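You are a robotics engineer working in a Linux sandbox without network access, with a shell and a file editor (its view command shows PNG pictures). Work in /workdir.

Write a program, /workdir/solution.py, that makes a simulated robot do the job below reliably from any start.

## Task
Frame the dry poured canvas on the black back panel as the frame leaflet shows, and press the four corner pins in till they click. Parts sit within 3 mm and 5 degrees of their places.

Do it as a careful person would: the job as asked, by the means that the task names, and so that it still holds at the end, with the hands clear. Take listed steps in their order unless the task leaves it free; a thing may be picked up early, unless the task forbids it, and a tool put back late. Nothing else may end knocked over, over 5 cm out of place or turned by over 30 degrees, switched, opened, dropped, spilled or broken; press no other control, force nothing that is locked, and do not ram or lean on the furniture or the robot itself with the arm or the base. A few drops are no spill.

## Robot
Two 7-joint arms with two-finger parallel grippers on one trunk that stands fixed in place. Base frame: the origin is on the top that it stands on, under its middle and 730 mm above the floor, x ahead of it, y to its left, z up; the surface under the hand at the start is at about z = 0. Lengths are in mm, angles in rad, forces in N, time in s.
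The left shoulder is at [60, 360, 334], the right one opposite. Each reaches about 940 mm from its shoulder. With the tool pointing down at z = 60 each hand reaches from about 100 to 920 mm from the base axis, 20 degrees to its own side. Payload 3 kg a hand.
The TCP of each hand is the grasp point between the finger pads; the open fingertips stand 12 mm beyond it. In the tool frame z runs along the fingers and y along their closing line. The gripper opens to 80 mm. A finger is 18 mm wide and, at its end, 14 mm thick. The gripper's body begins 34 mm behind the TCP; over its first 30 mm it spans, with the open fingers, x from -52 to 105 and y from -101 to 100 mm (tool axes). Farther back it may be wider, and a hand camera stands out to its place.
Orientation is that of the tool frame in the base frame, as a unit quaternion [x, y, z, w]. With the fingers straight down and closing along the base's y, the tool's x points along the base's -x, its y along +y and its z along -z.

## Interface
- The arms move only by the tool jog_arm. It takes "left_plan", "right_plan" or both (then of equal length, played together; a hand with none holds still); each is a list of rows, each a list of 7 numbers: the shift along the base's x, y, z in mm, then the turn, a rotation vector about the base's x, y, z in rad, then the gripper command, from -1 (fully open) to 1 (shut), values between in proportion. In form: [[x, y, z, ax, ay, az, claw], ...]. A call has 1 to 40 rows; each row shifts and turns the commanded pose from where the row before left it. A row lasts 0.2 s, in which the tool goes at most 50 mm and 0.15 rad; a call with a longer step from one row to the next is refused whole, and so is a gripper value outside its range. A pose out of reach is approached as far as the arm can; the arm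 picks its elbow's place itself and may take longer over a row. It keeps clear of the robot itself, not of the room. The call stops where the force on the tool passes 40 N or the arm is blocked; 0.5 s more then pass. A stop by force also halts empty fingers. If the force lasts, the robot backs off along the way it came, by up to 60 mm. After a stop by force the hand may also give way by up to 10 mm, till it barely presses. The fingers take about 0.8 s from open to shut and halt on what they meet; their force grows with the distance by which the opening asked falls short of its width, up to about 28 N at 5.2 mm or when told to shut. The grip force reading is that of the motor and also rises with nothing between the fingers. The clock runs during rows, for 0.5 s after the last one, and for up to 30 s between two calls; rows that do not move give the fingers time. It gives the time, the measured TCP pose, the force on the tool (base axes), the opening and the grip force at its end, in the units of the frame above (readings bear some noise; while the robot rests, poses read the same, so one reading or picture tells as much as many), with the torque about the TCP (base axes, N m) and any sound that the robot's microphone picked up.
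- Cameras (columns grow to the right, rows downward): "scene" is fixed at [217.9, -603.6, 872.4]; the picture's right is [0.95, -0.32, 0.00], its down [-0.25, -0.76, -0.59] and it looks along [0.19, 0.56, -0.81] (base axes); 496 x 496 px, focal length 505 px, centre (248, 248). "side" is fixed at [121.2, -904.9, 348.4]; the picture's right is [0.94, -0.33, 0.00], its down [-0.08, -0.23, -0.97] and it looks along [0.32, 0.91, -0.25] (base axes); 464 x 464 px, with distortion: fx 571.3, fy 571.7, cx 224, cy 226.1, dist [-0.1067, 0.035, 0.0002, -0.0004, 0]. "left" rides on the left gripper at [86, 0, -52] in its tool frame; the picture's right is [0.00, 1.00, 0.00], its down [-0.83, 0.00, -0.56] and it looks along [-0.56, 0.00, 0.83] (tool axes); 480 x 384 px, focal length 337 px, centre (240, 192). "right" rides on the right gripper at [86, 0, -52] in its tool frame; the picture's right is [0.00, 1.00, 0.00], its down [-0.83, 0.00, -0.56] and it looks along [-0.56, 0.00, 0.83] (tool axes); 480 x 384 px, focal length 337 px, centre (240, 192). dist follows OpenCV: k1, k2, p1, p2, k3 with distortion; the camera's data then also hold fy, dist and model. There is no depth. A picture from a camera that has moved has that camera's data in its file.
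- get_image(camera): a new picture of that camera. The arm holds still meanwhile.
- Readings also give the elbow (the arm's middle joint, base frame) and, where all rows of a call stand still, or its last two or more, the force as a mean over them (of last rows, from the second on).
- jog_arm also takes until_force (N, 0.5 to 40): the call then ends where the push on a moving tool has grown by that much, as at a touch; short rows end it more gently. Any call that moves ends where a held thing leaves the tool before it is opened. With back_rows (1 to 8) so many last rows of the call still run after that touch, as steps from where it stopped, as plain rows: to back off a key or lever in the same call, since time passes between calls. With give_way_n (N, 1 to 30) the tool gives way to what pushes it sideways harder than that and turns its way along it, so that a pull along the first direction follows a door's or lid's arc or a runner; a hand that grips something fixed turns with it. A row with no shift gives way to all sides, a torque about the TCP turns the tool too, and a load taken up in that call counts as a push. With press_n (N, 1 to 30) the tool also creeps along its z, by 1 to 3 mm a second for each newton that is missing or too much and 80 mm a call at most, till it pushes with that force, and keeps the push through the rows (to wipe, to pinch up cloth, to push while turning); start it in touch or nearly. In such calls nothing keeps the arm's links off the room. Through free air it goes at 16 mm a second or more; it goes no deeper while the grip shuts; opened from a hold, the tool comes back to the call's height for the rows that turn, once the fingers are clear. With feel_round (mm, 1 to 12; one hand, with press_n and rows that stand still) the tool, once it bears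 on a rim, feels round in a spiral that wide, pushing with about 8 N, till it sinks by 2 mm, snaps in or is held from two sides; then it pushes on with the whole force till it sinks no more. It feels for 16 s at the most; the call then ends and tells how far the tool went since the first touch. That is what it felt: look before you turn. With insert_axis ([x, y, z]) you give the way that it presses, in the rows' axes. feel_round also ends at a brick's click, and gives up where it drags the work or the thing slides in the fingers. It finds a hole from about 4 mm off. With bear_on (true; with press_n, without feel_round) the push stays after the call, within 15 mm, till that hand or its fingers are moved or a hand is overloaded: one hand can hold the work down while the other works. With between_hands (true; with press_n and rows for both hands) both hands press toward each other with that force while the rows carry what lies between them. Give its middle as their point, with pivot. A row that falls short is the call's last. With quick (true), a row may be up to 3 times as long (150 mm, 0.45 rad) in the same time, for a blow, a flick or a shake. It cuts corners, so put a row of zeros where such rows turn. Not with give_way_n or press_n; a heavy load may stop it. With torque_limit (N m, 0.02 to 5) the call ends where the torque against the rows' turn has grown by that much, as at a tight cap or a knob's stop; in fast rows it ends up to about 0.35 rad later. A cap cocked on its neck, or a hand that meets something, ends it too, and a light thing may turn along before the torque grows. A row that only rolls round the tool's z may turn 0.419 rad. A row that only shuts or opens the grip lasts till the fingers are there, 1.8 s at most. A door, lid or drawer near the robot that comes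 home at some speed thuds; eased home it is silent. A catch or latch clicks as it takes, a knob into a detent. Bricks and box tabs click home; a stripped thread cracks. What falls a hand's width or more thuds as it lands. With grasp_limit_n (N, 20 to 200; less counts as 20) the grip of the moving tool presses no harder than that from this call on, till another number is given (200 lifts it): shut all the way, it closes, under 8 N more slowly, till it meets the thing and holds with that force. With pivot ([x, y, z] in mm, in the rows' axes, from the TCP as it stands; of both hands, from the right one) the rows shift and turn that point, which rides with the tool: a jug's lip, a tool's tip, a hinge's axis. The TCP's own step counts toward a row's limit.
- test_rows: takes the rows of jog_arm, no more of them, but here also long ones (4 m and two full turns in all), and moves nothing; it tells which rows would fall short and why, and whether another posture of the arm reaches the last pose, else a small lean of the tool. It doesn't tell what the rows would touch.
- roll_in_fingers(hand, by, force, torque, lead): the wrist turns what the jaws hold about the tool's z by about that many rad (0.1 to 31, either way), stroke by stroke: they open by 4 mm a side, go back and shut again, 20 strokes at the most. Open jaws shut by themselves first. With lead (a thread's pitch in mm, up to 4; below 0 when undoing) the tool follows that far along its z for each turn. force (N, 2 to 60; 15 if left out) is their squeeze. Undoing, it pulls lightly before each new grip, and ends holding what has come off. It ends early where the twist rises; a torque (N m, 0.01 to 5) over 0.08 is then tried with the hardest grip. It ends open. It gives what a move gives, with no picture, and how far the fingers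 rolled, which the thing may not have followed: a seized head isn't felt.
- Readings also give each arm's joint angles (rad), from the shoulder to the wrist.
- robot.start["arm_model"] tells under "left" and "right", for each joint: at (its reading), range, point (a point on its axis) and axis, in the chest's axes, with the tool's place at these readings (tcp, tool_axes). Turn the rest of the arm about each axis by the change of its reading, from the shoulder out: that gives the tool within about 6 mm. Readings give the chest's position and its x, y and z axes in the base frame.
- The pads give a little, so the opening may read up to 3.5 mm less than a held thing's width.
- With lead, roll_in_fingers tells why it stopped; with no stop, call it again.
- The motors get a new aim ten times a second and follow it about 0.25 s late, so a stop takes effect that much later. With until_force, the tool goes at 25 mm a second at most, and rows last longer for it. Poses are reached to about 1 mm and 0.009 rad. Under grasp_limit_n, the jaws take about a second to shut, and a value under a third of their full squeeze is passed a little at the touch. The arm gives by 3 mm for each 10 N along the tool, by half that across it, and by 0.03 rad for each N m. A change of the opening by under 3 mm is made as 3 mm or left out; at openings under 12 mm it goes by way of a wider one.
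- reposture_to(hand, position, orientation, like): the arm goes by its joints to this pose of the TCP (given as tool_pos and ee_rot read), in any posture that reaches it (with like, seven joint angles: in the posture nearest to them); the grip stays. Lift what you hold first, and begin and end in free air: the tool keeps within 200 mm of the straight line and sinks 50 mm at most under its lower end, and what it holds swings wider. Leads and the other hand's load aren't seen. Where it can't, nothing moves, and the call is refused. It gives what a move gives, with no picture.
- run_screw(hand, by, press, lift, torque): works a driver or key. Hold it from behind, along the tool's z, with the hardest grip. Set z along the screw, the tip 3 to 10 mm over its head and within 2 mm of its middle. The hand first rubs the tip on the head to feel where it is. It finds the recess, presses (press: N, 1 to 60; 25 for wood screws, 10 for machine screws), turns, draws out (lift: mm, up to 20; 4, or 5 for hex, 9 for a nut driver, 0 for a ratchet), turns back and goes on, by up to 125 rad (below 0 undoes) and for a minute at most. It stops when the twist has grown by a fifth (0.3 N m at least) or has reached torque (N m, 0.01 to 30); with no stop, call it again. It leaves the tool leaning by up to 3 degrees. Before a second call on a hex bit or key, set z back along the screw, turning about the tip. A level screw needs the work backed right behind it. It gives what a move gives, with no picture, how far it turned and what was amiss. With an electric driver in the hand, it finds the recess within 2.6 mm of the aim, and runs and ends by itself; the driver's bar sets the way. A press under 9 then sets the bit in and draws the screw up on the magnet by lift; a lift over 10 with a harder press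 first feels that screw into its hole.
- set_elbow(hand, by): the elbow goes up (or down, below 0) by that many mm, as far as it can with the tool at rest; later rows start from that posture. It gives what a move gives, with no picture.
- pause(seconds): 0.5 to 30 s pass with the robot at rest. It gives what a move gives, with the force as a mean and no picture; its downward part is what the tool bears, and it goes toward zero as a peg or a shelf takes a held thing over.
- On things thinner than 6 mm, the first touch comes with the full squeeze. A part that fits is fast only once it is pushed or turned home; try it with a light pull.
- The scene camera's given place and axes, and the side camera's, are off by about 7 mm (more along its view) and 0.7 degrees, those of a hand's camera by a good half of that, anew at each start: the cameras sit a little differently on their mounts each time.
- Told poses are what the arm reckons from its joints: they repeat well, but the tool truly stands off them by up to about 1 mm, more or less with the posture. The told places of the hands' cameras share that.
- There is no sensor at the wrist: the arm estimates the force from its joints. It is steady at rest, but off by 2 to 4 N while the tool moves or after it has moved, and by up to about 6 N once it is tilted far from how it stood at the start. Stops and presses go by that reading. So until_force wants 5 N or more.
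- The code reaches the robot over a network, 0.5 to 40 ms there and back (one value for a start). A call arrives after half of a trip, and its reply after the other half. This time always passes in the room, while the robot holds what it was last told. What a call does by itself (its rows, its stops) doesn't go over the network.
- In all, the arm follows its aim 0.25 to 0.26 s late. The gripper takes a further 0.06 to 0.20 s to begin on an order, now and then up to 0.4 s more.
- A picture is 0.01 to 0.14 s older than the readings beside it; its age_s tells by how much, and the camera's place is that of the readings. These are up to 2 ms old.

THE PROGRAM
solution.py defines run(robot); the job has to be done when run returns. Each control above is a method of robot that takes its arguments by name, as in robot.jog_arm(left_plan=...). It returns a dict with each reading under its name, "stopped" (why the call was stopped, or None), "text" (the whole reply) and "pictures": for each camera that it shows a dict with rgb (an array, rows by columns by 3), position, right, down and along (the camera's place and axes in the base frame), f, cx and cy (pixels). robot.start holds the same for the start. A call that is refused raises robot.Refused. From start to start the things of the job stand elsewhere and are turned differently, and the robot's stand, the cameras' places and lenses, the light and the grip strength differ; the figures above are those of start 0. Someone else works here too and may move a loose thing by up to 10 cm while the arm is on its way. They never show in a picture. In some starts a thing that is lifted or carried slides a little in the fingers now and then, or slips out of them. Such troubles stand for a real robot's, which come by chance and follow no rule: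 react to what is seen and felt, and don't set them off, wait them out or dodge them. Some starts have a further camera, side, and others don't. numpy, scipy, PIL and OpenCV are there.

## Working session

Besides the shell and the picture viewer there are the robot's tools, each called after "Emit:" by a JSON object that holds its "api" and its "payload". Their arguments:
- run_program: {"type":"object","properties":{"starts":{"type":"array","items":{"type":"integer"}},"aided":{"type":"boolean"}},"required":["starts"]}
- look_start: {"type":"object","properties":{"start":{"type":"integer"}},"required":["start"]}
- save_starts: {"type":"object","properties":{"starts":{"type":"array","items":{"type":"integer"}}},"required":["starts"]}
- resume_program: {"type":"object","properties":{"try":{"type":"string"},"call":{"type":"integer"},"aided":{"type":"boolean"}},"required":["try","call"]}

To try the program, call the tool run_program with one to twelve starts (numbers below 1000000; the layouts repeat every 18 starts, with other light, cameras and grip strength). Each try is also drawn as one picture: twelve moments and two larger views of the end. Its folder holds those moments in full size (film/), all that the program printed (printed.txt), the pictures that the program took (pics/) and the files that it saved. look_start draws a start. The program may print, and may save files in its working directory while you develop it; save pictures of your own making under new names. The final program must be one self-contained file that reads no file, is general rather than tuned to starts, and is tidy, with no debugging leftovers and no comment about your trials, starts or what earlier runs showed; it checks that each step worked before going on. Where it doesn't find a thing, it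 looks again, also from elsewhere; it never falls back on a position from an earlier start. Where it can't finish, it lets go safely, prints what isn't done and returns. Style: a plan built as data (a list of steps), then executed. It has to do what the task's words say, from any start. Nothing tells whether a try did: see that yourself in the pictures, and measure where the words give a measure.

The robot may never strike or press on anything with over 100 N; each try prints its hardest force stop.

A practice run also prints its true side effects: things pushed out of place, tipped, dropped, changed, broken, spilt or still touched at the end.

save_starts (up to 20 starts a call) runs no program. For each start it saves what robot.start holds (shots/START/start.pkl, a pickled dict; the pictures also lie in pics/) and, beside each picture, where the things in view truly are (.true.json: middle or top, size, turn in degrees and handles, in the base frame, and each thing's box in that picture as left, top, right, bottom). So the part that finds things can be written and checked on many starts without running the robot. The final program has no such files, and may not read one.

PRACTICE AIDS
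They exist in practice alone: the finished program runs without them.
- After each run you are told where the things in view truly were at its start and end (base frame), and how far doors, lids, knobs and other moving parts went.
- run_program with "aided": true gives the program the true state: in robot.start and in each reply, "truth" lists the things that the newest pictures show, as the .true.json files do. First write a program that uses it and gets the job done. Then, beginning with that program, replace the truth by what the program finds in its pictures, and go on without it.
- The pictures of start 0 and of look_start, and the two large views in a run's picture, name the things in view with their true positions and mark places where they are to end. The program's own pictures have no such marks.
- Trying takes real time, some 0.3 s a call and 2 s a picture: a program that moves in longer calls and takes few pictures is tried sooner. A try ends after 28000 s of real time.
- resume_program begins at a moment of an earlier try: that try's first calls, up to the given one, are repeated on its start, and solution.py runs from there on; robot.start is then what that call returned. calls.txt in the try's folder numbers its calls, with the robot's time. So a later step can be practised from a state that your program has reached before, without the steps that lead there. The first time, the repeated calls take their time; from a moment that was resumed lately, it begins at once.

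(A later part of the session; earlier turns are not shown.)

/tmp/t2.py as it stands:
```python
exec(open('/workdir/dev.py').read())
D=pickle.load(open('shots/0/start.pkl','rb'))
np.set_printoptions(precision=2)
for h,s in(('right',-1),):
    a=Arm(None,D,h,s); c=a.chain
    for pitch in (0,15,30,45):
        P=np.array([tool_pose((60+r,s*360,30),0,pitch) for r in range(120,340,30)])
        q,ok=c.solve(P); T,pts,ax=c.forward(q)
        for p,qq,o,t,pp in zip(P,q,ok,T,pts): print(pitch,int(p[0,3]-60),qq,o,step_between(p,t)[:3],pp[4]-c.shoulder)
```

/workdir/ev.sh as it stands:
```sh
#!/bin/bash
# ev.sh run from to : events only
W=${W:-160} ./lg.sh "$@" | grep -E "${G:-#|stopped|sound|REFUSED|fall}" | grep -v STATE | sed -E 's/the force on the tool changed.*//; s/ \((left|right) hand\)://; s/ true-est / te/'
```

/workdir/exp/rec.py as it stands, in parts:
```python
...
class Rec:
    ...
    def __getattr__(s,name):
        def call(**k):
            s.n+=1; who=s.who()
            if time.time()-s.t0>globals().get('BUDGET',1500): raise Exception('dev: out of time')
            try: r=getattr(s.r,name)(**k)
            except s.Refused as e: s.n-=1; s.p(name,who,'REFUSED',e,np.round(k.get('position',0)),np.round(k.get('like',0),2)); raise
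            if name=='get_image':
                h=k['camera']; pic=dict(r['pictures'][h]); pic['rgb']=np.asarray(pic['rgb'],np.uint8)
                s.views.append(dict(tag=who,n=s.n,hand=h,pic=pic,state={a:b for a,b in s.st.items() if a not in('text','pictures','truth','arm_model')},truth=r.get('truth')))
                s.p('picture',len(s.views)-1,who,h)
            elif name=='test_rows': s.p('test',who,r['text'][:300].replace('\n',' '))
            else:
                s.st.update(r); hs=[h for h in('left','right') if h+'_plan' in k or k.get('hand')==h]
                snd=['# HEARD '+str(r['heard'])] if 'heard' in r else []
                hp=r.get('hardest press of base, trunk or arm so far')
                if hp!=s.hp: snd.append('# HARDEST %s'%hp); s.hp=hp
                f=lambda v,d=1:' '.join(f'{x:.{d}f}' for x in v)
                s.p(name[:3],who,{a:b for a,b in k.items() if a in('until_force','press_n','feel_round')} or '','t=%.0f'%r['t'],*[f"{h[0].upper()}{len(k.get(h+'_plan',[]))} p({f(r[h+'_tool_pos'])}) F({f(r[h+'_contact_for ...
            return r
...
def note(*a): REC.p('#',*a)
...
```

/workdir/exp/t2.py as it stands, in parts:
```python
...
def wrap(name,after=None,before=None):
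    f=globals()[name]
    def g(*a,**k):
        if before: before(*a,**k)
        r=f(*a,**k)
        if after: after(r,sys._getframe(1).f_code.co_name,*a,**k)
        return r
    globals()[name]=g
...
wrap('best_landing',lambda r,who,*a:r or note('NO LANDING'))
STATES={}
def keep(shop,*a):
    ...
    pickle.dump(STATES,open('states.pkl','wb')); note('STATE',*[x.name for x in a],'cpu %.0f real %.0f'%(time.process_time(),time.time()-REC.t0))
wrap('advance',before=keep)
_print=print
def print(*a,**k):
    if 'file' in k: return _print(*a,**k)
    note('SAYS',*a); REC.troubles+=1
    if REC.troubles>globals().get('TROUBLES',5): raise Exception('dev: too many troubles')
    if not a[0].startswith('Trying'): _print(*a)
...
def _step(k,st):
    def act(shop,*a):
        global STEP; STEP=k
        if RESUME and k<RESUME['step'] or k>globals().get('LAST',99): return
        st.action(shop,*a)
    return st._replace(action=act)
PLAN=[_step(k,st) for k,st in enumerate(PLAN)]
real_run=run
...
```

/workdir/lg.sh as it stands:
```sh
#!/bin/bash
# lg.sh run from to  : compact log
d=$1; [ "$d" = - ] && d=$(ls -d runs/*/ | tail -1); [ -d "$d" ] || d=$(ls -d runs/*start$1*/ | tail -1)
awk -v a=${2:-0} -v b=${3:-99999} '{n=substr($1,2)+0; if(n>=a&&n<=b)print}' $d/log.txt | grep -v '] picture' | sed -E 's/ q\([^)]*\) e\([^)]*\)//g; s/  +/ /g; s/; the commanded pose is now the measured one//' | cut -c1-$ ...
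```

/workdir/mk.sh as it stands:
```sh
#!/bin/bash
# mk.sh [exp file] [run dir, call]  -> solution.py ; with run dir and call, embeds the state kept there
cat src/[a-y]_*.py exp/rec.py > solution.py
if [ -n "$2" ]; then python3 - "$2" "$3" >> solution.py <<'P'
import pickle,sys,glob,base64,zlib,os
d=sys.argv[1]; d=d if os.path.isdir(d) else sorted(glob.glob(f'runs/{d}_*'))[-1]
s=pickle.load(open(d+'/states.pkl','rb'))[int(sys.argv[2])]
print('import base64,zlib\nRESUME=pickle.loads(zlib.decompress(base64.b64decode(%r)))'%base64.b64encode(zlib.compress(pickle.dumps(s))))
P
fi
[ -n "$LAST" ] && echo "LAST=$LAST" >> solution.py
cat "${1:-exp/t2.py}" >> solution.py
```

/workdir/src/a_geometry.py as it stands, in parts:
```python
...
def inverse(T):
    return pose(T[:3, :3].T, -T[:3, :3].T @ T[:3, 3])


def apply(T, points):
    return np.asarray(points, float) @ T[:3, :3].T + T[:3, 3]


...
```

```bash
cd /workdir && grep -E "#|rep |jog" runs/031_start196/log.txt | sed "s/'//g" | cut -c1-200
```

```text
[1] jog park  t=1 R1 p(578.2 -290.9 323.2) F(0.1 -0.7 -0.2) w79.9 q(0.1 -0.1 0.0 2.2 0.0 1.0 0.1) e(121 -351 655) 
[2] rep park/swing  t=3 R0 p(479.8 -399.9 600.1) F(0.2 -0.7 0.0) w79.9 q(-0.1 -0.4 -0.0 1.7 -0.0 1.7 -0.1) e(29 -359 659) 
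[3] jog park  t=4 R1 p(480.3 -400.1 599.9) F(0.1 0.1 0.5) w79.9 q(-0.1 -0.3 -0.0 1.7 -0.0 1.7 -0.1) e(30 -359 659) 
[4] jog park  t=5 L2 p(500.3 250.6 325.0) F(1.1 1.2 -0.4) w79.9 q(0.1 -0.3 0.1 2.4 0.0 1.0 0.2) e(52 349 660) 
[5] rep park/swing  t=6 L0 p(479.7 400.5 599.6) F(0.0 0.3 -1.6) w79.9 q(-0.1 -0.3 -0.0 1.7 -0.0 1.7 -0.1) e(29 359 659) 
[6] jog park  t=7 L1 p(479.9 400.2 599.6) F(-0.2 0.1 -1.5) w79.9 q(-0.1 -0.3 -0.0 1.7 -0.0 1.7 -0.1) e(30 359 659) 
[7] jog   t=11 L15 p(379.6 -1.3 300.4) F(0.4 1.3 0.3) w79.9 q(-0.6 -0.7 1.3 2.3 0.7 1.2 2.1) e(-44 199 598) 
[12] # left 25 180 -10 [(112, xthe_robot), (124, xthe_robot), (136, xthe_robot), (150, P), (175, P)]
[17] # left 25 180 -20 [(112, xthe_robot), (124, xthe_robot), (136, xthe_robot), (150, P), (175, P)]
[22] # left 25 180 -28 [(112, xthe_robot), (124, xthe_robot), (136, P), (150, P), (175, P)]
[27] # left 25 150 -25 [(112, xthe_robot), (124, xthe_robot), (136, xthe_robot), (150, P), (175, P)]
[32] # left 25 210 -25 [(112, xthe_robot), (124, xthe_robot), (136, xthe_robot), (150, P), (175, P)]
[37] # left 25 0 40 [(112, xthe_other), (124, xthe_robot), (136, xthe_robot), (150, ok), (175, ok)]
[42] # left 25 40 40 [(112, xthe_other), (124, xthe_other), (136, xthe_other), (150, P), (175, ok)]
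[47] # left 25 -40 40 [(112, xthe_robot), (124, xthe_robot), (136, xthe_robot), (150, ok), (175, ok)]
[52] # left -28 180 -10 [(112, xthe_robot), (124, xthe_robot), (136, xthe_robot), (150, xthe_robot), (175, xthe_robot)]
[57] # left -28 180 -20 [(112, xthe_robot), (124, xthe_robot), (136, xthe_robot), (150, xthe_robot), (175, xthe_robot)]
[62] # left -28 180 -28 [(112, xthe_robot), (124, xthe_robot), (136, xthe_robot), (150, xthe_robot), (175, xthe_robot)]
[67] # left -28 150 -25 [(112, xthe_robot), (124, xthe_robot), (136, xthe_robot), (150, xthe_robot), (175, xthe_robot)]
[72] # left -28 210 -25 [(112, xthe_robot), (124, xthe_robot), (136, xthe_robot), (150, xthe_robot), (175, xthe_robot)]
[77] # left -28 0 40 [(112, xthe_arm_i), (124, xthe_arm_i), (136, xthe_arm_i), (150, xthe_arm_i), (175, xthe_arm_i)]
[82] # left -28 40 40 [(112, xthe_other), (124, xthe_robot), (136, xthe_robot), (150, xjoint_3_a), (175, xthe_arm_i)]
[87] # left -28 -40 40 [(112, xthe_arm_i), (124, xthe_arm_i), (136, xthe_arm_i), (150, xthe_arm_i), (175, xthe_arm_i)]
[88] jog park  t=15 L1 p(379.8 -1.3 300.7) F(0.6 1.3 0.1) w79.9 q(-0.6 -0.7 1.3 2.3 0.7 1.2 2.1) e(-44 199 598) 
[89] rep park/swing  t=17 L0 p(456.2 134.7 511.7) F(0.2 1.3 1.6) w79.9 q(-0.3 -0.5 0.6 2.0 0.4 1.5 1.0) e(-12 282 643) 
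[90] rep park/swing  t=19 L0 p(480.0 400.2 600.1) F(1.8 1.1 -0.7) w79.9 q(-0.1 -0.3 0.0 1.7 0.0 1.7 -0.1) e(30 357 659) 
[91] jog park  t=20 L1 p(480.0 399.9 600.1) F(1.9 1.1 -0.7) w79.9 q(-0.1 -0.3 0.0 1.7 0.0 1.7 -0.1) e(30 357 659) 
[96] # right 25 180 -10 [(112, xthe_robot), (124, xthe_robot), (136, xthe_robot), (150, P), (175, P)]
[101] # right 25 180 -20 [(112, xthe_robot), (124, xthe_robot), (136, xjoint_2,_), (150, P), (175, P)]
[106] # right 25 180 -28 [(112, xjoint_2,_), (124, xjoint_2,_), (136, P), (150, P), (175, P)]
[111] # right 25 150 -25 [(112, xthe_robot), (124, xthe_robot), (136, xthe_robot), (150, P), (175, ok)]
[116] # right 25 210 -25 [(112, xthe_robot), (124, xthe_robot), (136, xthe_robot), (150, P), (175, ok)]
[121] # right 25 0 40 [(112, xthe_robot), (124, xthe_robot), (136, xthe_robot), (150, ok), (175, ok)]
[126] # right 25 40 40 [(112, xjoint_2,_), (124, xthe_robot), (136, xthe_robot), (150, ok), (175, ok)]
[131] # right 25 -40 40 [(112, xthe_robot), (124, xthe_robot), (136, xthe_robot), (150, ok), (175, ok)]
[136] # right -28 180 -10 [(112, xthe_robot), (124, xthe_robot), (136, xthe_robot), (150, P), (175, P)]
[141] # right -28 180 -20 [(112, xjoint_2,_), (124, xjoint_4,_), (136, P), (150, P), (175, P)]
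[146] # right -28 180 -28 [(112, xjoint_4,_), (124, P), (136, P), (150, P), (175, P)]
[151] # right -28 150 -25 [(112, xjoint_4_a), (124, xjoint_2,_), (136, P), (150, P), (175, ok)]
[156] # right -28 210 -25 [(112, xthe_robot), (124, xthe_robot), (136, P), (150, P), (175, P)]
[161] # right -28 0 40 [(112, xthe_robot), (124, xthe_robot), (136, xthe_robot), (150, ok), (175, ok)]
[166] # right -28 40 40 [(112, xthe_robot), (124, xthe_robot), (136, P), (150, ok), (175, ok)]
[171] # right -28 -40 40 [(112, xthe_robot), (124, xthe_robot), (136, xthe_robot), (150, ok), (175, ok)]
[171] # no it found no way there; nothing moved
[171] # no it found no way there; nothing moved
[172] rep   t=27 R0 p(289.4 -360.1 110.3) F(1.0 0.8 -1.1) w79.9 q(-1.4 0.3 1.6 2.8 2.4 -0.5 -2.2) e(161 -435 635) 
[173] jog   t=29 R6 p(289.6 -359.4 84.2) F(-0.3 0.0 1.6) w79.9 q(-1.1 0.3 1.3 2.8 2.2 -0.4 -2.1) e(185 -420 630) 
[174] jog   t=30 R6 p(290.2 -360.4 110.2) F(-2.2 0.3 -1.7) w79.9 q(-1.3 0.3 1.6 2.8 2.4 -0.5 -2.2) e(162 -437 635) 
[175] # down ok
[176] jog   t=32 R9 p(317.6 -360.2 163.4) F(-1.1 0.3 0.0) w79.9 q(-1.8 0.2 1.9 2.6 2.9 -0.6 -2.8) e(132 -402 650) 
[176] # no the right arm stopped short (out of reach)
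[177] rep   t=34 R0 p(290.3 -360.2 109.6) F(0.0 -0.2 3.4) w79.9 q(-1.4 0.4 1.6 2.8 2.2 -0.5 -3.6) e(169 -473 621) 
[178] jog   t=36 R6 p(290.1 -360.5 84.9) F(0.0 -0.3 1.2) w79.9 q(-1.2 0.4 1.4 2.9 2.1 -0.5 -3.4) e(188 -450 621) 
[179] jog   t=37 R6 p(289.9 -360.3 110.1) F(0.3 -0.2 -0.5) w79.9 q(-1.4 0.4 1.6 2.8 2.2 -0.5 -3.6) e(168 -471 622) 
[180] # down P
[181] jog   t=38 R9 p(296.8 -359.7 122.8) F(-1.7 1.5 -1.3) w79.9 q(-1.4 0.4 1.7 2.8 2.2 -0.6 -3.6) e(161 -474 623) 
[181] # no the right arm stopped short (out of reach)
```

```bash
cd /workdir && python3 - <<'E'
s=open('exp/t2.py').read()
s=s.replace("STATES={}","wrap('ways_out',lambda r,who,shop,part,rel:note('DRAG',part.shape.name,apply(inverse(shop.bench),part.place),[w[:2].round() for w in r[:3]]))\nwrap('hand_over',lambda r,*a:note('HANDOVER',r))\nwrap('let_go',lambda r,who,*a:who=='lay_down' and note('LAID',apply(inverse(SHOP.bench),r.place)))\nSTATES={}")
s=s.replace("wrap('advance',before=keep)","wrap('advance',before=keep); wrap('free_pins',before=keep)")
s=s.replace("PLAN=[_step(k,st)","PLAN=[_step(k,st._replace(action=globals()[st.action.__name__] if st.action.__name__=='free_pins' else st.action))").replace("else st.action)) for k,st in enumerate(PLAN)]","else st.action)) for k,st in enumerate(PLAN)]")
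open('exp/t2.py','w').write(s)
s=open('exp/rec.py').read().replace("'BUDGET',1500","'BUDGET',2700"); open('exp/rec.py','w').write(s)
E
sed -i "s/'TROUBLES',5/'TROUBLES',7/" exp/t2.py; grep -n "^PLAN" exp/t2.py; ./mk.sh && python3 -c "import solution" && (nohup sh -c 'for i in $(seq 1 100); do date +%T; ps -eo rss,pcpu,cmd --sort=-rss | head -8 | cut -c1-90; free -m | head -2; sleep 30; done' > /tmp/mon.txt 2>&1 &)
```

```text
70:PLAN=[_step(k,st._replace(action=globals()[st.action.__name__] if st.action.__name__=='free_pins' else st.action)) for k,st in enumerate(PLAN)]
```

Emit:
{"api": "run_program", "payload": {"starts": [196,187,188,180,193,197], "aided": true}}

```text
start 196: the program ran to its end; ended at 163 s after 123 calls; force stops 0; side effects: ff spacer1 is still touched; picture: runs/032_start196/film.png
truly, at the start (base frame, mm): canvas spacer middle [293.0, -232.0, 25.0], turned -90.0 degrees; canvas spacer middle [218.0, -217.0, 25.0], turned 88.0 degrees; dry poured canvas middle [413.0, -232.0, 51.0], turned -90.0 degrees; lower frame rail middle [336.0, 183.0, 29.0], turned -3.0 degrees; upper frame rail middle [375.0, 279.0, 29.0], turned 175.0 degrees; lower frame rail middle [353.0, 329.0, 29.0], turned 0.0 degrees; upper frame rail middle [443.0, 413.0, 29.0], turned -175.0 degrees; corner pin middle [496.0, -129.0, 17.0], turned 18.0 degrees; corner pin middle [287.0, -337.0, 12.0], turned -92.0 degrees; corner pin middle [229.0, 121.0, 17.0], turned 94.0 degrees; corner pin middle [509.0, 13.0, 12.0], turned -27.0 degrees; frame leaflet middle [647.0, 48.0, 133.0], turned -90.0 degrees; back panel middle [353.0, 48.0, 21.0], turned -90.0 degrees; framing board middle [353.0, 48.0, 28.0], turned -90.0 degrees; folded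 purple paint shirt middle [339.0, -457.0, 31.0], turned -89.0 degrees; yellow paint shirt middle [369.0, 571.0, 36.0], its own corners (two of the hem, then the upper outer ends) [[373.0, 492.0, 5.0], [365.0, 564.0, 5.0], [467.0, 620.0, 5.0], [292.0, 516.0, 5.0]], the middle of its top edge [392.0, 655.0, 9.0], 20% lying open
truly, at the end (base frame, mm): canvas spacer middle [293.0, -232.0, 25.0], turned -90.0 degrees; canvas spacer middle [393.0, 48.0, 189.0], turned 90.0 degrees; dry poured canvas middle [413.0, -232.0, 51.0], turned -90.0 degrees; lower frame rail middle [336.0, 183.0, 29.0], turned -3.0 degrees; upper frame rail middle [375.0, 279.0, 29.0], turned 175.0 degrees; lower frame rail middle [353.0, 329.0, 29.0], turned 0.0 degrees; upper frame rail middle [443.0, 413.0, 29.0], turned -175.0 degrees; corner pin middle [496.0, -129.0, 17.0], turned 18.0 degrees; corner pin middle [287.0, -337.0, 12.0], turned -92.0 degrees; corner pin middle [229.0, 121.0, 17.0], turned 94.0 degrees; corner pin middle [509.0, 13.0, 12.0], turned -27.0 degrees; back panel middle [353.0, 48.0, 21.0], turned -90.0 degrees; framing board middle [353.0, 48.0, 28.0], turned -90.0 degrees; frame leaflet middle [647.0, 48.0, 133.0], turned -90.0 degrees
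dev: too many troubles

start 187: the program ran to its end; ended at 228 s after 165 calls; force stops 0; side effects: ff spacer0 is still touched; picture: runs/032_start187/film.png
truly, at the start (base frame, mm): canvas spacer middle [243.0, -232.0, 25.0], turned -90.0 degrees; canvas spacer middle [188.0, -232.0, 25.0], turned -90.0 degrees; dry poured canvas middle [363.0, -232.0, 51.0], turned -90.0 degrees; lower frame rail middle [364.0, 181.0, 29.0], turned -178.0 degrees; upper frame rail middle [342.0, 274.0, 29.0], turned 173.0 degrees; lower frame rail middle [303.0, 329.0, 29.0], turned 0.0 degrees; upper frame rail middle [303.0, 387.0, 29.0], turned 0.0 degrees; corner pin middle [181.0, -87.0, 17.0], turned 148.0 degrees; corner pin middle [157.0, 10.0, 15.0], turned 154.0 degrees; corner pin middle [147.0, -227.0, 12.0], turned -152.0 degrees; corner pin middle [455.0, -58.0, 12.0], turned 40.0 degrees; frame leaflet middle [595.0, 41.0, 133.0], turned -90.0 degrees
truly, at the end (base frame, mm): canvas spacer middle [342.0, 48.0, 167.0], turned 90.0 degrees; canvas spacer middle [188.0, -232.0, 25.0], turned -90.0 degrees; dry poured canvas middle [363.0, -232.0, 51.0], turned -90.0 degrees; lower frame rail middle [364.0, 181.0, 29.0], turned -178.0 degrees; upper frame rail middle [342.0, 274.0, 29.0], turned 173.0 degrees; lower frame rail middle [303.0, 329.0, 29.0], turned 0.0 degrees; upper frame rail middle [303.0, 387.0, 29.0], turned 0.0 degrees; corner pin middle [181.0, -87.0, 17.0], turned 148.0 degrees; corner pin middle [157.0, 10.0, 15.0], turned 154.0 degrees; corner pin middle [147.0, -227.0, 12.0], turned -157.0 degrees; corner pin middle [455.0, -58.0, 12.0], turned 41.0 degrees; back panel middle [303.0, 48.0, 21.0],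 turned -90.0 degrees; framing board middle [303.0, 48.0, 28.0], turned -90.0 degrees; frame leaflet middle [595.0, 41.0, 133.0], turned -90.0 degrees
dev: too many troubles

start 188: the program ran to its end; ended at 2056 s after 1591 calls; force stops 0; side effects: none; picture: runs/032_start188/film.png
truly, at the start (base frame, mm): canvas spacer middle [177.0, -216.0, 10.0], turned 96.0 degrees; canvas spacer middle [238.0, -232.0, 25.0], turned -90.0 degrees; dry poured canvas middle [413.0, -232.0, 51.0], turned -90.0 degrees; lower frame rail middle [353.0, 213.0, 29.0], turned 0.0 degrees; upper frame rail middle [353.0, 271.0, 29.0], turned 0.0 degrees; lower frame rail middle [421.0, 322.0, 29.0], turned 3.0 degrees; upper frame rail middle [332.0, 387.0, 29.0], turned -4.0 degrees; corner pin middle [203.0, 177.0, 13.0], turned -39.0 degrees; corner pin middle [234.0, 29.0, 17.0], turned -21.0 degrees; corner pin middle [157.0, -124.0, 5.0], turned -136.0 degrees; corner pin middle [196.0, -27.0, 12.0], turned 150.0 degrees; frame leaflet middle [637.0, 8.0, 133.0], turned -90.0 degrees; yellow paint shirt middle [369.0, 571.0, 36.0], its own corners (two of the hem, then the upper outer ends) [[373.0, 492.0, 5.0], [365.0, 564.0, 5.0], [467.0, 620.0, 5.0], [292.0, 516.0, 5.0]], the middle of its top edge [392.0, 655.0, 9.0], 20% lying open; laundry tray middle [378.0, 568.0, 25.0], turned 0.0 degrees; framing board middle [353.0, 48.0, 28.0], turned -90.0 degrees; folded purple paint shirt middle [339.0, -457.0, 31.0], turned -89.0 degrees
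truly, at the end (base frame, mm): canvas spacer middle [314.0, 48.0, 34.0], turned -90.0 degrees; canvas spacer middle [391.0, 47.0, 34.0], turned -90.0 degrees; dry poured canvas middle [353.0, 47.0, 46.0], turned -91.0 degrees; lower frame rail middle [262.0, 49.0, 38.0], turned -90.0 degrees; upper frame rail middle [352.0, -42.0, 38.0], turned 0.0 degrees; lower frame rail middle [443.0, 48.0, 38.0], turned 89.0 degrees; upper frame rail middle [354.0, 138.0, 38.0], turned 0.0 degrees; corner pin middle [442.0, -43.0, 39.0], turned 180.0 degrees; corner pin middle [262.0, -41.0, 40.0], turned -62.0 degrees; corner pin middle [263.0, 139.0, 40.0], turned -73.0 degrees; corner pin middle [443.0, 137.0, 40.0], turned 60.0 degrees
The canvas is framed.

start 180: the program ran to its end; ended at 1661 s after 1283 calls; force stops 0; side effects: none; picture: runs/032_start180/film.png
truly, at the start (base frame, mm): canvas spacer middle [195.0, -199.0, 13.0], turned 92.0 degrees; canvas spacer middle [284.0, -343.0, 25.0], turned 58.0 degrees; dry poured canvas middle [413.0, -332.0, 51.0], turned -90.0 degrees; lower frame rail middle [274.0, 75.0, 29.0], turned -3.0 degrees; upper frame rail middle [493.0, 4.0, 29.0], turned -88.0 degrees; lower frame rail middle [301.0, 228.0, 29.0], turned -8.0 degrees; upper frame rail middle [353.0, 287.0, 29.0], turned 0.0 degrees; corner pin middle [476.0, -137.0, 17.0], turned 29.0 degrees; corner pin middle [198.0, -11.0, 13.0], turned -163.0 degrees; frame leaflet middle [631.0, -71.0, 133.0], turned -88.0 degrees; folded purple paint shirt middle [339.0, -557.0, 31.0], turned -89.0 degrees; folded teal paint shirt middle [338.0, -565.0, 10.0], turned -91.0 degrees; back panel middle [353.0, -52.0, 21.0], turned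 -90.0 degrees; framing board middle [353.0, -52.0, 28.0], turned -90.0 degrees
truly, at the end (base frame, mm): canvas spacer middle [314.0, -51.0, 34.0], turned 90.0 degrees; canvas spacer middle [392.0, -51.0, 34.0], turned 90.0 degrees; dry poured canvas middle [353.0, -51.0, 46.0], turned -90.0 degrees; lower frame rail middle [443.0, -50.0, 38.0], turned -90.0 degrees; upper frame rail middle [353.0, -140.0, 38.0], turned -180.0 degrees; lower frame rail middle [263.0, -51.0, 38.0], turned -90.0 degrees; upper frame rail middle [352.0, 39.0, 38.0], turned 0.0 degrees; corner pin middle [263.0, 39.0, 40.0], turned 14.0 degrees; corner pin middle [263.0, -141.0, 39.0], turned -60.0 degrees; corner pin middle [443.0, -140.0, 40.0], turned -89.0 degrees; corner pin middle [443.0, 40.0, 40.0], turned 75.0 degrees
The canvas is framed.

start 193: the program ran to its end; ended at 424 s after 325 calls; force stops 0; side effects: ff pin3 is still touched; picture: runs/032_start193/film.png
truly, at the start (base frame, mm): canvas spacer middle [293.0, -282.0, 25.0], turned -90.0 degrees; canvas spacer middle [212.0, -299.0, 25.0], turned -92.0 degrees; dry poured canvas middle [413.0, -282.0, 51.0], turned -90.0 degrees; lower frame rail middle [353.0, 163.0, 29.0], turned 0.0 degrees; upper frame rail middle [353.0, 221.0, 29.0], turned 0.0 degrees; lower frame rail middle [353.0, 279.0, 29.0], turned 0.0 degrees; upper frame rail middle [318.0, 375.0, 29.0], turned -1.0 degrees; corner pin middle [266.0, 127.0, 17.0], turned -68.0 degrees; corner pin middle [201.0, 74.0, 13.0], turned -152.0 degrees; corner pin middle [511.0, 14.0, 5.0], turned -44.0 degrees; corner pin middle [447.0, -123.0, 17.0], turned -39.0 degrees; frame leaflet middle [643.0, 26.0,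 133.0], turned -91.0 degrees; back panel middle [353.0, -2.0, 21.0], turned -90.0 degrees; framing board middle [353.0, -2.0, 28.0], turned -90.0 degrees; yellow paint shirt middle [369.0, 521.0, 36.0], its own corners (two of the hem, then the upper outer ends) [[373.0, 442.0, 5.0], [365.0, 514.0, 5.0], [467.0, 570.0, 5.0], [292.0, 466.0, 5.0]], the middle of its top edge [392.0, 605.0, 9.0], 20% lying open; laundry tray middle [378.0, 518.0, 25.0], turned 0.0 degrees
truly, at the end (base frame, mm): canvas spacer middle [391.0, -1.0, 34.0], turned -90.0 degrees; canvas spacer middle [313.0, -2.0, 34.0], turned 90.0 degrees; dry poured canvas middle [353.0, -1.0, 46.0], turned -90.0 degrees; lower frame rail middle [353.0, 163.0, 29.0], turned 0.0 degrees; upper frame rail middle [353.0, 221.0, 29.0], turned 0.0 degrees; lower frame rail middle [353.0, 279.0, 29.0], turned 0.0 degrees; upper frame rail middle [318.0, 375.0, 29.0], turned -1.0 degrees; corner pin middle [266.0, 127.0, 17.0], turned -68.0 degrees; corner pin middle [201.0, 74.0, 13.0], turned -158.0 degrees; corner pin middle [511.0, 14.0, 5.0], turned -44.0 degrees; corner pin middle [185.0, 181.0, 191.0], turned 88.0 degrees; back panel middle [352.0, -2.0, 21.0], turned -90.0 degrees; framing board middle [353.0, -2.0, 28.0], turned -90.0 degrees; frame leaflet middle [643.0, 26.0, 133.0], turned -91.0 degrees; yellow paint shirt middle [369.0, 521.0, 36.0], its own corners (two of the hem, then the upper outer ends) [[373.0, 442.0, 5.0], [365.0, 514.0, 5.0], [467.0, 570.0, 5.0], [292.0, 466.0, 5.0]], the middle of its top edge [392.0, 605.0, 9.0], 20% lying open; laundry tray middle [378.0, 518.0, 25.0], turned 0.0 degrees
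dev: too many troubles

start 197: the program ran to its end; ended at 397 s after 254 calls; force stops 0; side effects: none; picture: runs/032_start197/film.png
truly, at the start (base frame, mm): canvas spacer middle [242.0, -340.0, 25.0], turned 77.0 degrees; canvas spacer middle [188.0, -332.0, 25.0], turned -90.0 degrees; dry poured canvas middle [363.0, -332.0, 51.0], turned -90.0 degrees; lower frame rail middle [364.0, 86.0, 29.0], turned 179.0 degrees; upper frame rail middle [234.0, 135.0, 29.0], turned -4.0 degrees; lower frame rail middle [263.0, 216.0, 29.0], turned -4.0 degrees; upper frame rail middle [355.0, 293.0, 29.0], turned -175.0 degrees; corner pin middle [196.0, -186.0, 17.0], turned 169.0 degrees; corner pin middle [161.0, -47.0, 16.0], turned 173.0 degrees; corner pin middle [297.0, -190.0, 17.0], turned -109.0 degrees; corner pin middle [176.0, -107.0, 17.0], turned -103.0 degrees; frame leaflet middle [586.0, -25.0, 133.0], turned -89.0 degrees; back panel middle [303.0, -52.0, 21.0], turned -90.0 degrees; framing board middle [303.0, -52.0, 28.0], turned -90.0 degrees; folded purple paint shirt middle [289.0, -557.0, 31.0], turned -89.0 degrees; folded teal paint shirt middle [288.0, -565.0, 10.0], turned -91.0 degrees
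truly, at the end (base frame, mm): canvas spacer middle [342.0, -52.0, 34.0], turned -91.0 degrees; canvas spacer middle [188.0, -332.0, 25.0], turned -90.0 degrees; dry poured canvas middle [363.0, -332.0, 51.0], turned -90.0 degrees; lower frame rail middle [364.0, 86.0, 29.0], turned 179.0 degrees; upper frame rail middle [234.0, 135.0, 29.0], turned -4.0 degrees; lower frame rail middle [263.0, 216.0, 29.0], turned -4.0 degrees; upper frame rail middle [355.0, 293.0, 29.0], turned -175.0 degrees; corner pin middle [196.0, -186.0, 17.0], turned 169.0 degrees; corner pin middle [161.0, -47.0, 16.0], turned 165.0 degrees; corner pin middle [297.0, -190.0, 17.0], turned -109.0 degrees; corner pin middle [176.0, -107.0, 17.0], turned -103.0 degrees; folded purple paint shirt middle [289.0, -557.0, 31.0], turned -89.0 degrees; framing board middle [303.0, -52.0, 28.0], turned -90.0 degrees; back panel middle [303.0, -52.0, 21.0], turned -90.0 degrees
dev: too many troubles
```

```bash
cd /workdir; sed -n 30,45p /tmp/mon.txt; for s in 196 187; do echo == $s; W=200 ./ev.sh runs/032_start$s 40 | grep -v sighted | tail -32; done
```

```text
               total        used        free      shared  buff/cache   available
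Mem:            3984         926        2988          13         293        3057
15:04:17
  RSS %CPU CMD
               total        used        free      shared  buff/cache   available
Mem:            3984        1146        2753          13         308        2838
15:04:47
== 196
[88] # inspect spacer 0.79 [-0.6 0.9 0.2 0.7 -0. -0.1] te[-0.8 0.5 0.4] tilt 0 at [-135.9 -265.6 24.6] misfit 283.8
[89] # PICK spacer [-135.9 -265.6 24.6] L0.6(o0/p0 k0 d0.1)
[93] # last_look spacer 0.67 [ 0.2 0. -0. -0. 0. -0.1] te[-0.8 0.3 0.4] tilt 0
[99] # look_at_load spacer 0.57 [-0.1 -0.7 0.2 1.8 0.5 0.2] te[-0.8 0.8 0.1] tilt 0
[104] # look_at_load spacer 0.50 [ 0.4 0.1 -0.5 -1.2 -0.8 0.1] te[-1.1 0.2 0.2] tilt 2
[116] # watch spacer 0.84 [ 0.8 -1.5 -0.1 -2.2 0.1 -0. ] te[-1.4 -0.6 0.8] tilt 1 est tilt 2.4
[116] # watch back panel 0.77 [ 0.3 0.4 -0.9 0.2 -0.3 0.1] 
[116] # SAYS Trying again: the right arm has no clear way.
[117] # SAYS Trying again: the right arm has no clear way.
[118] # SAYS Trying again: the right arm has no clear way.
[119] # SAYS Trying again: the right arm has no clear way.
[120] # SAYS Trying again: the right arm has no clear way.
[121] # SAYS Trying again: the right arm has no clear way.
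[122] # SAYS Trying again: the right arm has no clear way.
[123] # SAYS Trying again: the right arm has no clear way.
[123] # END cpu 81 real 288
== 187
[88] # inspect spacer 0.86 [ 1.3 0.9 -0.3 -0.4 -0.3 0.1] te[ 0.6 -0.4 0.5] tilt 0 at [ -61.7 -279.2 24.5] misfit 280.3
[89] # PICK spacer [ -61.7 -279.2 24.5] L1.2(o0/p0 k0 d0.4)
[93] # last_look spacer 0.79 [-0.3 -0.3 0. 0. 0. -0.2] te[ 0.4 -0. 0.5] tilt 0
[98] jog take t=127 L4 p(242.5 -232.0 73.4) F(0.6 -0.5 -0.8) w0.0 stopped in row 4 the held thing left the tool
[98] # SAYS Trying again: the left arm stopped short (stopped in row 4 the held thing left the tool).
[122] reposture_to inspect/close_views/two_views/swing REFUSED it found no way there; nothing moved [ 220. -232. 155.] [1.3 0.4 0. 1.9 0.1 0.8 1.2]
[130] # inspect spacer 0.88 [ 0.4 0.5 -0.1 -0.5 -0.2 -0. ] te[ 0.6 -0.1 0.3] tilt 0 at [ -59.6 -279.5 24.7] misfit 280.5
[131] # PICK spacer [ -59.6 -279.5 24.7] L1.4(o0/p0 k0 d0.4)
[135] # last_look spacer 0.76 [-0. 0. -0. 0. -0. -0.1] te[ 0.6 -0. 0.3] tilt 0
[141] # look_at_load spacer 0.56 [ 0.2 0.6 0.1 0.5 -0.4 0.1] te[ 0.2 -0.7 -0.3] tilt 0
[142] test best_landing/within_reach/reaches left hand would fall short: row 2, 3, 4, 5, 6 (row 2: joint 7 at its end (1 is at the shoulder); short by 12.0 mm and 0.14 rad; another posture of the arm 
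[146] # look_at_load spacer 0.46 [-0.6 -0.6 -0.9 0. -0.5 0.6] te[-0.2 -0. -0.9] tilt 0
[158] # watch spacer 0.85 [ 1.8 0.1 -2. 1.1 -0.2 -0. ] te[0.4 1.7 1. ] tilt 1 est tilt 1.1
[158] # watch back panel 0.71 [ 0.2 -0.5 -0.1 0.1 -0.3 0. ] 
[158] # SAYS Trying again: the right arm has no clear way.
[159] # SAYS Trying again: the right arm has no clear way.
[160] # SAYS Trying again: the right arm has no clear way.
[161] # SAYS Trying again: the right arm has no clear way.
[162] # SAYS Trying again: the right arm has no clear way.
[163] # SAYS Trying again: the right arm has no clear way.
[164] # SAYS Trying again: the right arm has no clear way.
[164] # END cpu 91 real 347
```

```bash
cd /workdir && for s in 193 197; do echo == $s; G='SAYS|PICK|LAID|DRAG|LOWERED|LANDING|END|stopped|REFUSED|HARDEST' W=200 ./ev.sh runs/032_start$s 40 | tail -28; done; for s in 188 180; do echo == $s; G='SAYS|PICK|LAID|DRAG|LOWERED|LANDING|END|HANDOVER|HARDEST' W=150 ./ev.sh runs/032_start$s 40; done
```

```text
== 193
[89] # PICK spacer [ -59.7 -279.8 24.5] L0.8(o0/p0 k0 d0.0)
[123] jog seat/lower_bar/touch {'until_force': 9} t=155 L12 p(392.8 -2.1 52.9) F(-2.1 0.5 1.9) w19.4 stopped in row 9 
[123] # LOWERED False drop 0.0 [-1. 0.4 7.2 -0.3 -0.2 -0. ]
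[142] # LOWERED True drop 0.0 [ 0.1 -0.1 0.4 0.1 0.1 -0.1]
[165] # PICK spacer [-140.8 -297. 24.3] L2.8(o59/p-30 k0 d0.2)
[199] # LOWERED True drop 2.9 [ 0. 0.2 0.6 0.2 0.1 -0.1]
[246] jog lay_canvas/carry {'until_force': 8} t=314 L10 p(353.4 83.6 50.5) F(-0.7 0.8 0.8) w79.8 R10 p(351.5 -84.4 50.8) F(0.8 -0.3 1.9) w80.2 stopped in row 9 the force on the tool chan
[281] # PICK pin [ 94.5 -121. 17.3] R6.8(l0E k10 d4.0)
[302] reposture_to free_pins/free_one/lay_down/swing REFUSED it found no way there; nothing moved [174. 188. 215.] [ 1.4 0.2 -0. 2.1 -0.2 0.9 -3.1]
[304] # SAYS Trying again: the right arm stopped short (out of reach).
[305] # SAYS Trying again: the right arm stopped short (out of reach).
[306] # SAYS Trying again: the right arm stopped short (out of reach).
[307] # SAYS Trying again: the right arm stopped short (out of reach).
[308] # SAYS Trying again: the right arm stopped short (out of reach).
[309] # SAYS Trying again: the right arm stopped short (out of reach).
[310] # SAYS Trying again: the right arm stopped short (out of reach).
[321] # PICK lower rail [ 0. 165.2 28.8] L1.0(o-27/p-10 k0 d0.2)
[324] jog take t=424 L10 p(376.2 110.9 267.9) F(-1.2 -1.1 1.1) w36.1 # HARDEST 31 N stopped in row 5 the arm was blocked (upper arm on something outside)
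[324] # SAYS Trying again: the left arm stopped short (stopped in row 5 the arm was blocked (upper arm on something outside)).
[324] # END cpu 121 real 543
== 197
[123] jog seat/lower_bar/touch {'until_force': 9} t=167 L12 p(340.8 -77.6 52.3) F(-0.5 -1.9 -0.6) w18.0 stopped in row 12 
[123] # LOWERED True drop 0.0 [ 0.7 -0.7 0.4 -0. -0.3 -0. ]
[142] reposture_to inspect/close_views/two_views/swing REFUSED it found no way there; nothing moved [ 201. -266. 138.] [ 1.4 0.5 0. 2. 0.3 0.4 -0.6]
[146] # PICK spacer [-116.2 -280.7 24.3] L8.2(o66/p-30 k0 d1.7)
[147] # SAYS Trying again: the left arm stopped short (out of reach).
[149] reposture_to inspect/close_views/two_views/swing REFUSED it found no way there; nothing moved [ 222. -275. 138.] [ 1.3 0.5 0. 1.9 0.4 0.5 -1.1]
[158] # PICK spacer [-116.5 -280.7 24.3] L9.5(o66/p-30 k0 d1.7)
[160] reposture_to take/swing REFUSED it found no way there; nothing moved [ 188. -261. 363.] [ 1.4 0. 0. 2.1 0.2 0.5 -3.5]
[161] # SAYS Trying again: the left arm stopped short (out of reach).
[172] # PICK spacer [-116.9 -280.2 24.5] L10.6(o66/p-30 k0 d1.7)
[174] reposture_to take/swing REFUSED it found no way there; nothing moved [ 188. -260. 363.] [ 1.4 0. 0. 2.1 0.2 0.5 -3.5]
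[175] # SAYS Trying again: the left arm stopped short (out of reach).
[186] # PICK spacer [-116.7 -280.1 24.3] L11.8(o66/p-30 k0 d1.7)
[188] reposture_to take/swing REFUSED it found no way there; nothing moved [ 188. -260. 363.] [ 1.4 0. 0. 2.1 0.2 0.5 -3.5]
[189] # SAYS Trying again: the left arm stopped short (out of reach).
[200] # PICK spacer [-116.5 -280. 24.3] L13.0(o66/p-30 k0 d1.7)
[202] reposture_to take/swing REFUSED it found no way there; nothing moved [ 188. -260. 363.] [ 1.4 0. 0. 2.1 0.2 0.5 -3.5]
[203] # SAYS Trying again: the left arm stopped short (out of reach).
[214] # PICK spacer [-116.6 -280. 24.4] L14.2(o66/p-30 k0 d1.7)
[216] reposture_to take/swing REFUSED it found no way there; nothing moved [ 188. -260. 363.] [ 1.4 0. 0. 2.1 0.2 0.5 -3.5]
[217] # SAYS Trying again: the left arm stopped short (out of reach).
[228] # PICK spacer [-116.7 -280.3 24.5] L15.4(o66/p-30 k0 d1.7)
[230] reposture_to take/swing REFUSED it found no way there; nothing moved [ 188. -260. 363.] [ 1.4 0. 0. 2.1 0.2 0.5 -3.5]
[231] # SAYS Trying again: the left arm stopped short (out of reach).
[242] # PICK spacer [-116.9 -280.1 24.4] L16.6(o66/p-30 k0 d1.7)
[244] reposture_to take/swing REFUSED it found no way there; nothing moved [ 188. -260. 363.] [ 1.4 0. 0. 2.1 0.2 0.5 -3.5]
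[245] # SAYS Trying again: the left arm stopped short (out of reach).
[245] # END cpu 120 real 475
== 188
[89] # PICK spacer [-116.7 -279.2 24.8] L1.1(o20/p0 k0 d0.2)
[123] # LOWERED False drop 0.0 [ 0.2 -0.7 8.9 0. 0.2 0.1]
[142] # LOWERED True drop 0.0 [ 0.1 -0.2 0.4 -0.3 0.1 -0.2]
[165] # PICK spacer [-177.8 -263.3 10. ] L8.7(o37/p0 k0 d8.0)
[192] # HANDOVER True
[202] # LAID [-209.5 49.1 14.7]
[218] # PICK spacer [-210. 49.1 12.5] L0.9(o-3/p-15 k0 d0.0)
[251] # LOWERED True drop 0.0 [ 0.4 0.4 -0.6 0.1 0.1 -0.1]
[364] # PICK lower rail [ 69.7 273.4 28.8] L0.9(o-27/p-10 k0 d0.2)
[398] # LOWERED True drop 3.8 [ 0.2 0.8 4.1 -0.1 -0. 0.2]
[423] # PICK lower rail [ 1.2 164.9 28.8] L1.0(o-3/p-18 k0 d0.2)
[456] # LOWERED False drop 2.2 [ 1.2 1.8 8.3 0.2 0.1 -0.5]
[474] # LOWERED False drop 1.7 [-1.2 1.4 8.9 -0.3 -0.1 0.3]
[493] # LOWERED False drop 1.0 [0.2 1.2 6.2 0.1 0.3 0.1]
[512] # LOWERED False drop 2.3 [-0.6 2.6 9.4 -0. -0.1 -0.2]
[530] # LOWERED False drop 2.1 [-0.2 1.1 7.6 0. 0. 0. ]
[531] # SAYS Trying again: a lower rail does not go into its seat.
[541] # LAID [ 30.3 174.7 28.8]
[552] # PICK lower rail [ 30.1 174.8 29. ] L1.1(o38/p-10 k0 d0.2)
[585] # LOWERED True drop 2.6 [-0.9 0.2 2.6 0. -0. 0.1]
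[610] # PICK upper rail [ 1. 223.1 28.4] L1.0(o-3/p-18 k0 d0.2)
[646] # LOWERED False drop 3.0 [-0.5 0.1 6.1 -0.1 0.2 -0.2]
[668] # LOWERED False drop 5.0 [ 0.6 -2.4 8.8 0.2 -0.2 0.1]
[689] # LOWERED False drop 5.3 [ 0.1 -2.1 9.8 -0.4 -0.2 -0.1]
[710] # LOWERED False drop 5.2 [-0. -2.2 9.5 0.2 0.1 -0. ]
[731] # LOWERED False drop 6.3 [-0.2 -1.8 10.3 -0.3 0. 0. ]
[732] # SAYS Trying again: a upper rail does not go into its seat.
[742] # LAID [-30.5 199.5 31.2]
[753] # PICK upper rail [-30.3 202.7 28.8] L1.2(o20/p-18 k0 d0.3)
[789] # LOWERED False drop 1.8 [-0.3 1.6 6.7 -0.3 0.1 -0.2]
[811] # LOWERED True drop 2.8 [0.4 1.2 3.4 0.4 0.1 0.3]
[836] # PICK upper rail [-19.5 339. 28.6] L1.6(o-56/p10 k0 d0.2)
[873] # LOWERED False drop 4.8 [-0. 2.1 10.2 0.1 0.2 -0. ]
[896] # LOWERED False drop 4.5 [ 0.3 1.7 10.6 -0.1 -0.1 0.5]
[917] # LOWERED False drop 4.1 [-1.5 5.2 26.2 -0. 4.1 -1. ]
[940] # LOWERED True drop 3.7 [-0.8 0.8 3.7 -0. -0.1 -0.2]
[974] # PICK pin [-197.2 -171.2 4.9] L4.9(l-20f k0 d4.0)
[996] # LAID [ 30. 175.1 17. ]
[1008] # PICK pin [ 30.1 175. 17.1] L1.2(l39 k0 d0.2)
[1037] # NO LANDING
[1037] # SAYS Trying again: a pin does not go into its seat.
[1053] # LAID [ 60.8 199.7 16.6]
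[1064] # PICK pin [ 59.6 202.7 17.2] L1.2(l39 k0 d0.2)
[1088] # SAYS Trying again: the right arm has no clear way.
[1102] # LAID [ 91.2 174.8 17.5]
[1113] # PICK pin [ 91. 174.5 17.2] L1.3(l39 k0 d0.2)
[1148] # LOWERED True drop 5.1 [ 0.3 -0.1 14.5 -0.1 -0.2 -0.2]
[1172] # PICK pin [-158.4 -75.3 11.2] R5.3(l0E k0 d4.0)
[1200] # LAID [ -0.2 199.3 16.5]
[1216] # PICK pin [ -0.4 198.9 17.2] L3.0(l32 k0 d1.2)
[1253] # LOWERED False drop 14.3 [-0.4 0.1 39.6 -0.1 -0.4 -0.3]
[1267] # NO LANDING
[1267] # SAYS Trying again: a pin does not go into its seat.
[1282] # LAID [ 90.1 174.6 16.9]
[1293] # PICK pin [ 91.6 174.9 17.2] L1.2(l39 k0 d0.2)
[1321] # NO LANDING
[1321] # SAYS Trying again: a pin does not go into its seat.
[1339] # LAID [ 90.4 225.6 17.9]
[1350] # PICK pin [ 91. 227.2 17.2] L1.2(l39 k0 d0.2)
[1385] # LOWERED True drop 3.4 [-0.6 0.3 6.4 -0.2 -0.1 -0.3]
[1405] # PICK pin [-119.5 -18.7 17.1] L5.5(l0E k0 d4.0)
[1428] # LAID [120.4 224.7 17.7]
[1440] # PICK pin [118.2 224.5 17.1] L1.4(l39 k0 d0.3)
[1463] # LOWERED True drop 3.1 [-0.7 0.1 13.3 0.3 0.3 -0.6]
[1488] # PICK pin [-149.6 129.7 12.4] R5.6(l0E k0 d4.0)
[1522] # LAID [ 29.9 200.3 17.5]
[1538] # PICK pin [ 28.5 200.1 17.2] L3.5(l32 k0 d1.7)
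[1573] # LOWERED True drop 13.0 [-0.5 0.3 16.2 0.3 -0.4 0. ]
[1586] # SAYS The canvas is framed.
[1586] # END cpu 372 real 2105
== 180
[90] # PICK spacer [ -69.9 -290.2 24. ] L1.1(o0/p0 k0 d0.1)
[124] # LOWERED False drop 0.0 [-0.5 -0.2 7.9 -0.1 -0.2 -0.2]
[143] # LOWERED True drop 0.0 [ 0.2 0.1 -0.6 -0. 0.5 0.4]
[166] # PICK spacer [-159. -146.3 12.2] L1.4(o37/p0 k0 d0.1)
[200] # LOWERED True drop 0.0 [ 0.2 0.1 0.4 0.2 -0.4 0. ]
[278] # PICK pin [ 62.3 -117.7 17.7] L5.8(l0E k0 d4.0)
[299] # LAID [ 90.6 200.1 17. ]
[310] # PICK pin [ -50.7 -127.2 17.9] L6.0(l0E k0 d4.0)
[336] # LAID [-179.9 -125.4 5.4]
[352] # PICK lower rail [-78.8 127. 28.4] R0.9(o-24/p0 k0 d0.2)
[386] # LOWERED True drop 4.2 [-0. 0.6 5.3 -0. -0.1 -0.1]
[411] # PICK lower rail [-51.5 280.1 28.8] R1.3(o-27/p-10 k0 d0.2)
[446] # LOWERED False drop 3.2 [ 0.3 -1.1 6.8 -0.1 0.1 0.2]
[466] # LOWERED False drop 3.1 [-0.1 -1.7 9.3 -0.2 -0.3 0. ]
[486] # LOWERED True drop 2.0 [ 0.1 -1.1 2.6 0.3 0.3 -0.2]
[516] # PICK upper rail [ 0.7 339.2 28.7] L1.1(o38/p-10 k0 d0.2)
[552] # LOWERED True drop 1.4 [-0.2 0.2 2. 0.2 0.2 0.5]
[583] # PICK upper rail [140.1 55.7 28.6] R8.7(o56/p-25 k20 d4.0)
[604] # LAID [-60.1 250. 28.9]
[615] # PICK upper rail [-60.6 249. 28.3] R1.4(o-27/p-10 k0 d0.3)
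[648] # LOWERED False drop 1.6 [-1.3 5. 22.7 0.1 4.1 -0.8]
[661] # NO LANDING
[661] # SAYS Trying again: a upper rail does not go into its seat.
[674] # LAID [-59.5 224.6 28.8]
[685] # PICK upper rail [-59.7 224. 28.9] R1.2(o-27/p-10 k0 d0.3)
[721] # LOWERED False drop 5.8 [-1.2 2.5 9. -0.3 0.2 0.2]
[743] # LOWERED False drop 4.9 [ 0.1 1.5 9.4 -0.1 0.1 -0.4]
[765] # LOWERED True drop 4.3 [ 0.3 1.3 5.8 0.3 -0.3 0.6]
[784] # PICK upper rail [ 1.3 -89. 38. ] L7.9(o-24/p0 k20 d4.0)
[792] # SAYS Trying again: the left arm stopped short (out of reach).
[796] # SAYS Trying again: the left arm stopped short (out of reach).
[819] # PICK pin [ 91.1 201. 17.3] L1.2(l39 k0 d0.2)
[856] # LOWERED True drop 3.4 [-0.8 0.1 15.2 -0.3 -0.4 -0.2]
[880] # PICK pin [-180.3 -127.5 5.7] R1.9(l39 k0 d0.2)
[918] # LOWERED False drop 3.6 [ 0.6 0. 40.2 0.3 -0. 0.5]
[938] # LOWERED False drop 18.9 [ 0.5 -0.1 38.2 0.1 0.3 -0.2]
[951] # NO LANDING
[951] # SAYS Trying again: a pin does not go into its seat.
[967] # LAID [-209.2 175.3 6.8]
[983] # PICK pin [-207.9 176.1 5.4] L1.3(l39 k0 d0.2)
[1020] # LOWERED True drop 4.1 [-0. 0.8 12.6 0.1 -0.2 -0.1]
[1040] # PICK pin [-155.5 43. 12.5] L4.4(l0 k0 d4.0)
[1059] # LAID [ 59.3 200.3 16.8]
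[1075] # PICK pin [ 59. 199. 17.5] R1.4(l39 k0 d0.2)
[1114] # LOWERED True drop 3.5 [ 0.4 -0.4 6.8 -0.1 -0.7 -0.1]
[1135] # PICK pin [122.8 -84.5 18. ] R5.5(l0E k0 d4.0)
[1165] # LAID [ 89.7 175.9 19.2]
[1176] # PICK pin [ 90. 176. 17.9] R2.3(l39 k0 d1.0)
[1206] # NO LANDING
[1206] # SAYS Trying again: a pin does not go into its seat.
[1222] # LAID [-210.2 149.7 5.3]
[1238] # PICK pin [-209.3 151. 5.1] L1.6(l39 k0 d0.6)
[1267] # LOWERED True drop 8.7 [-0.6 0. 12.9 0. -0.4 -0. ]
[1280] # SAYS The canvas is framed.
[1280] # END cpu 296 real 1597
```

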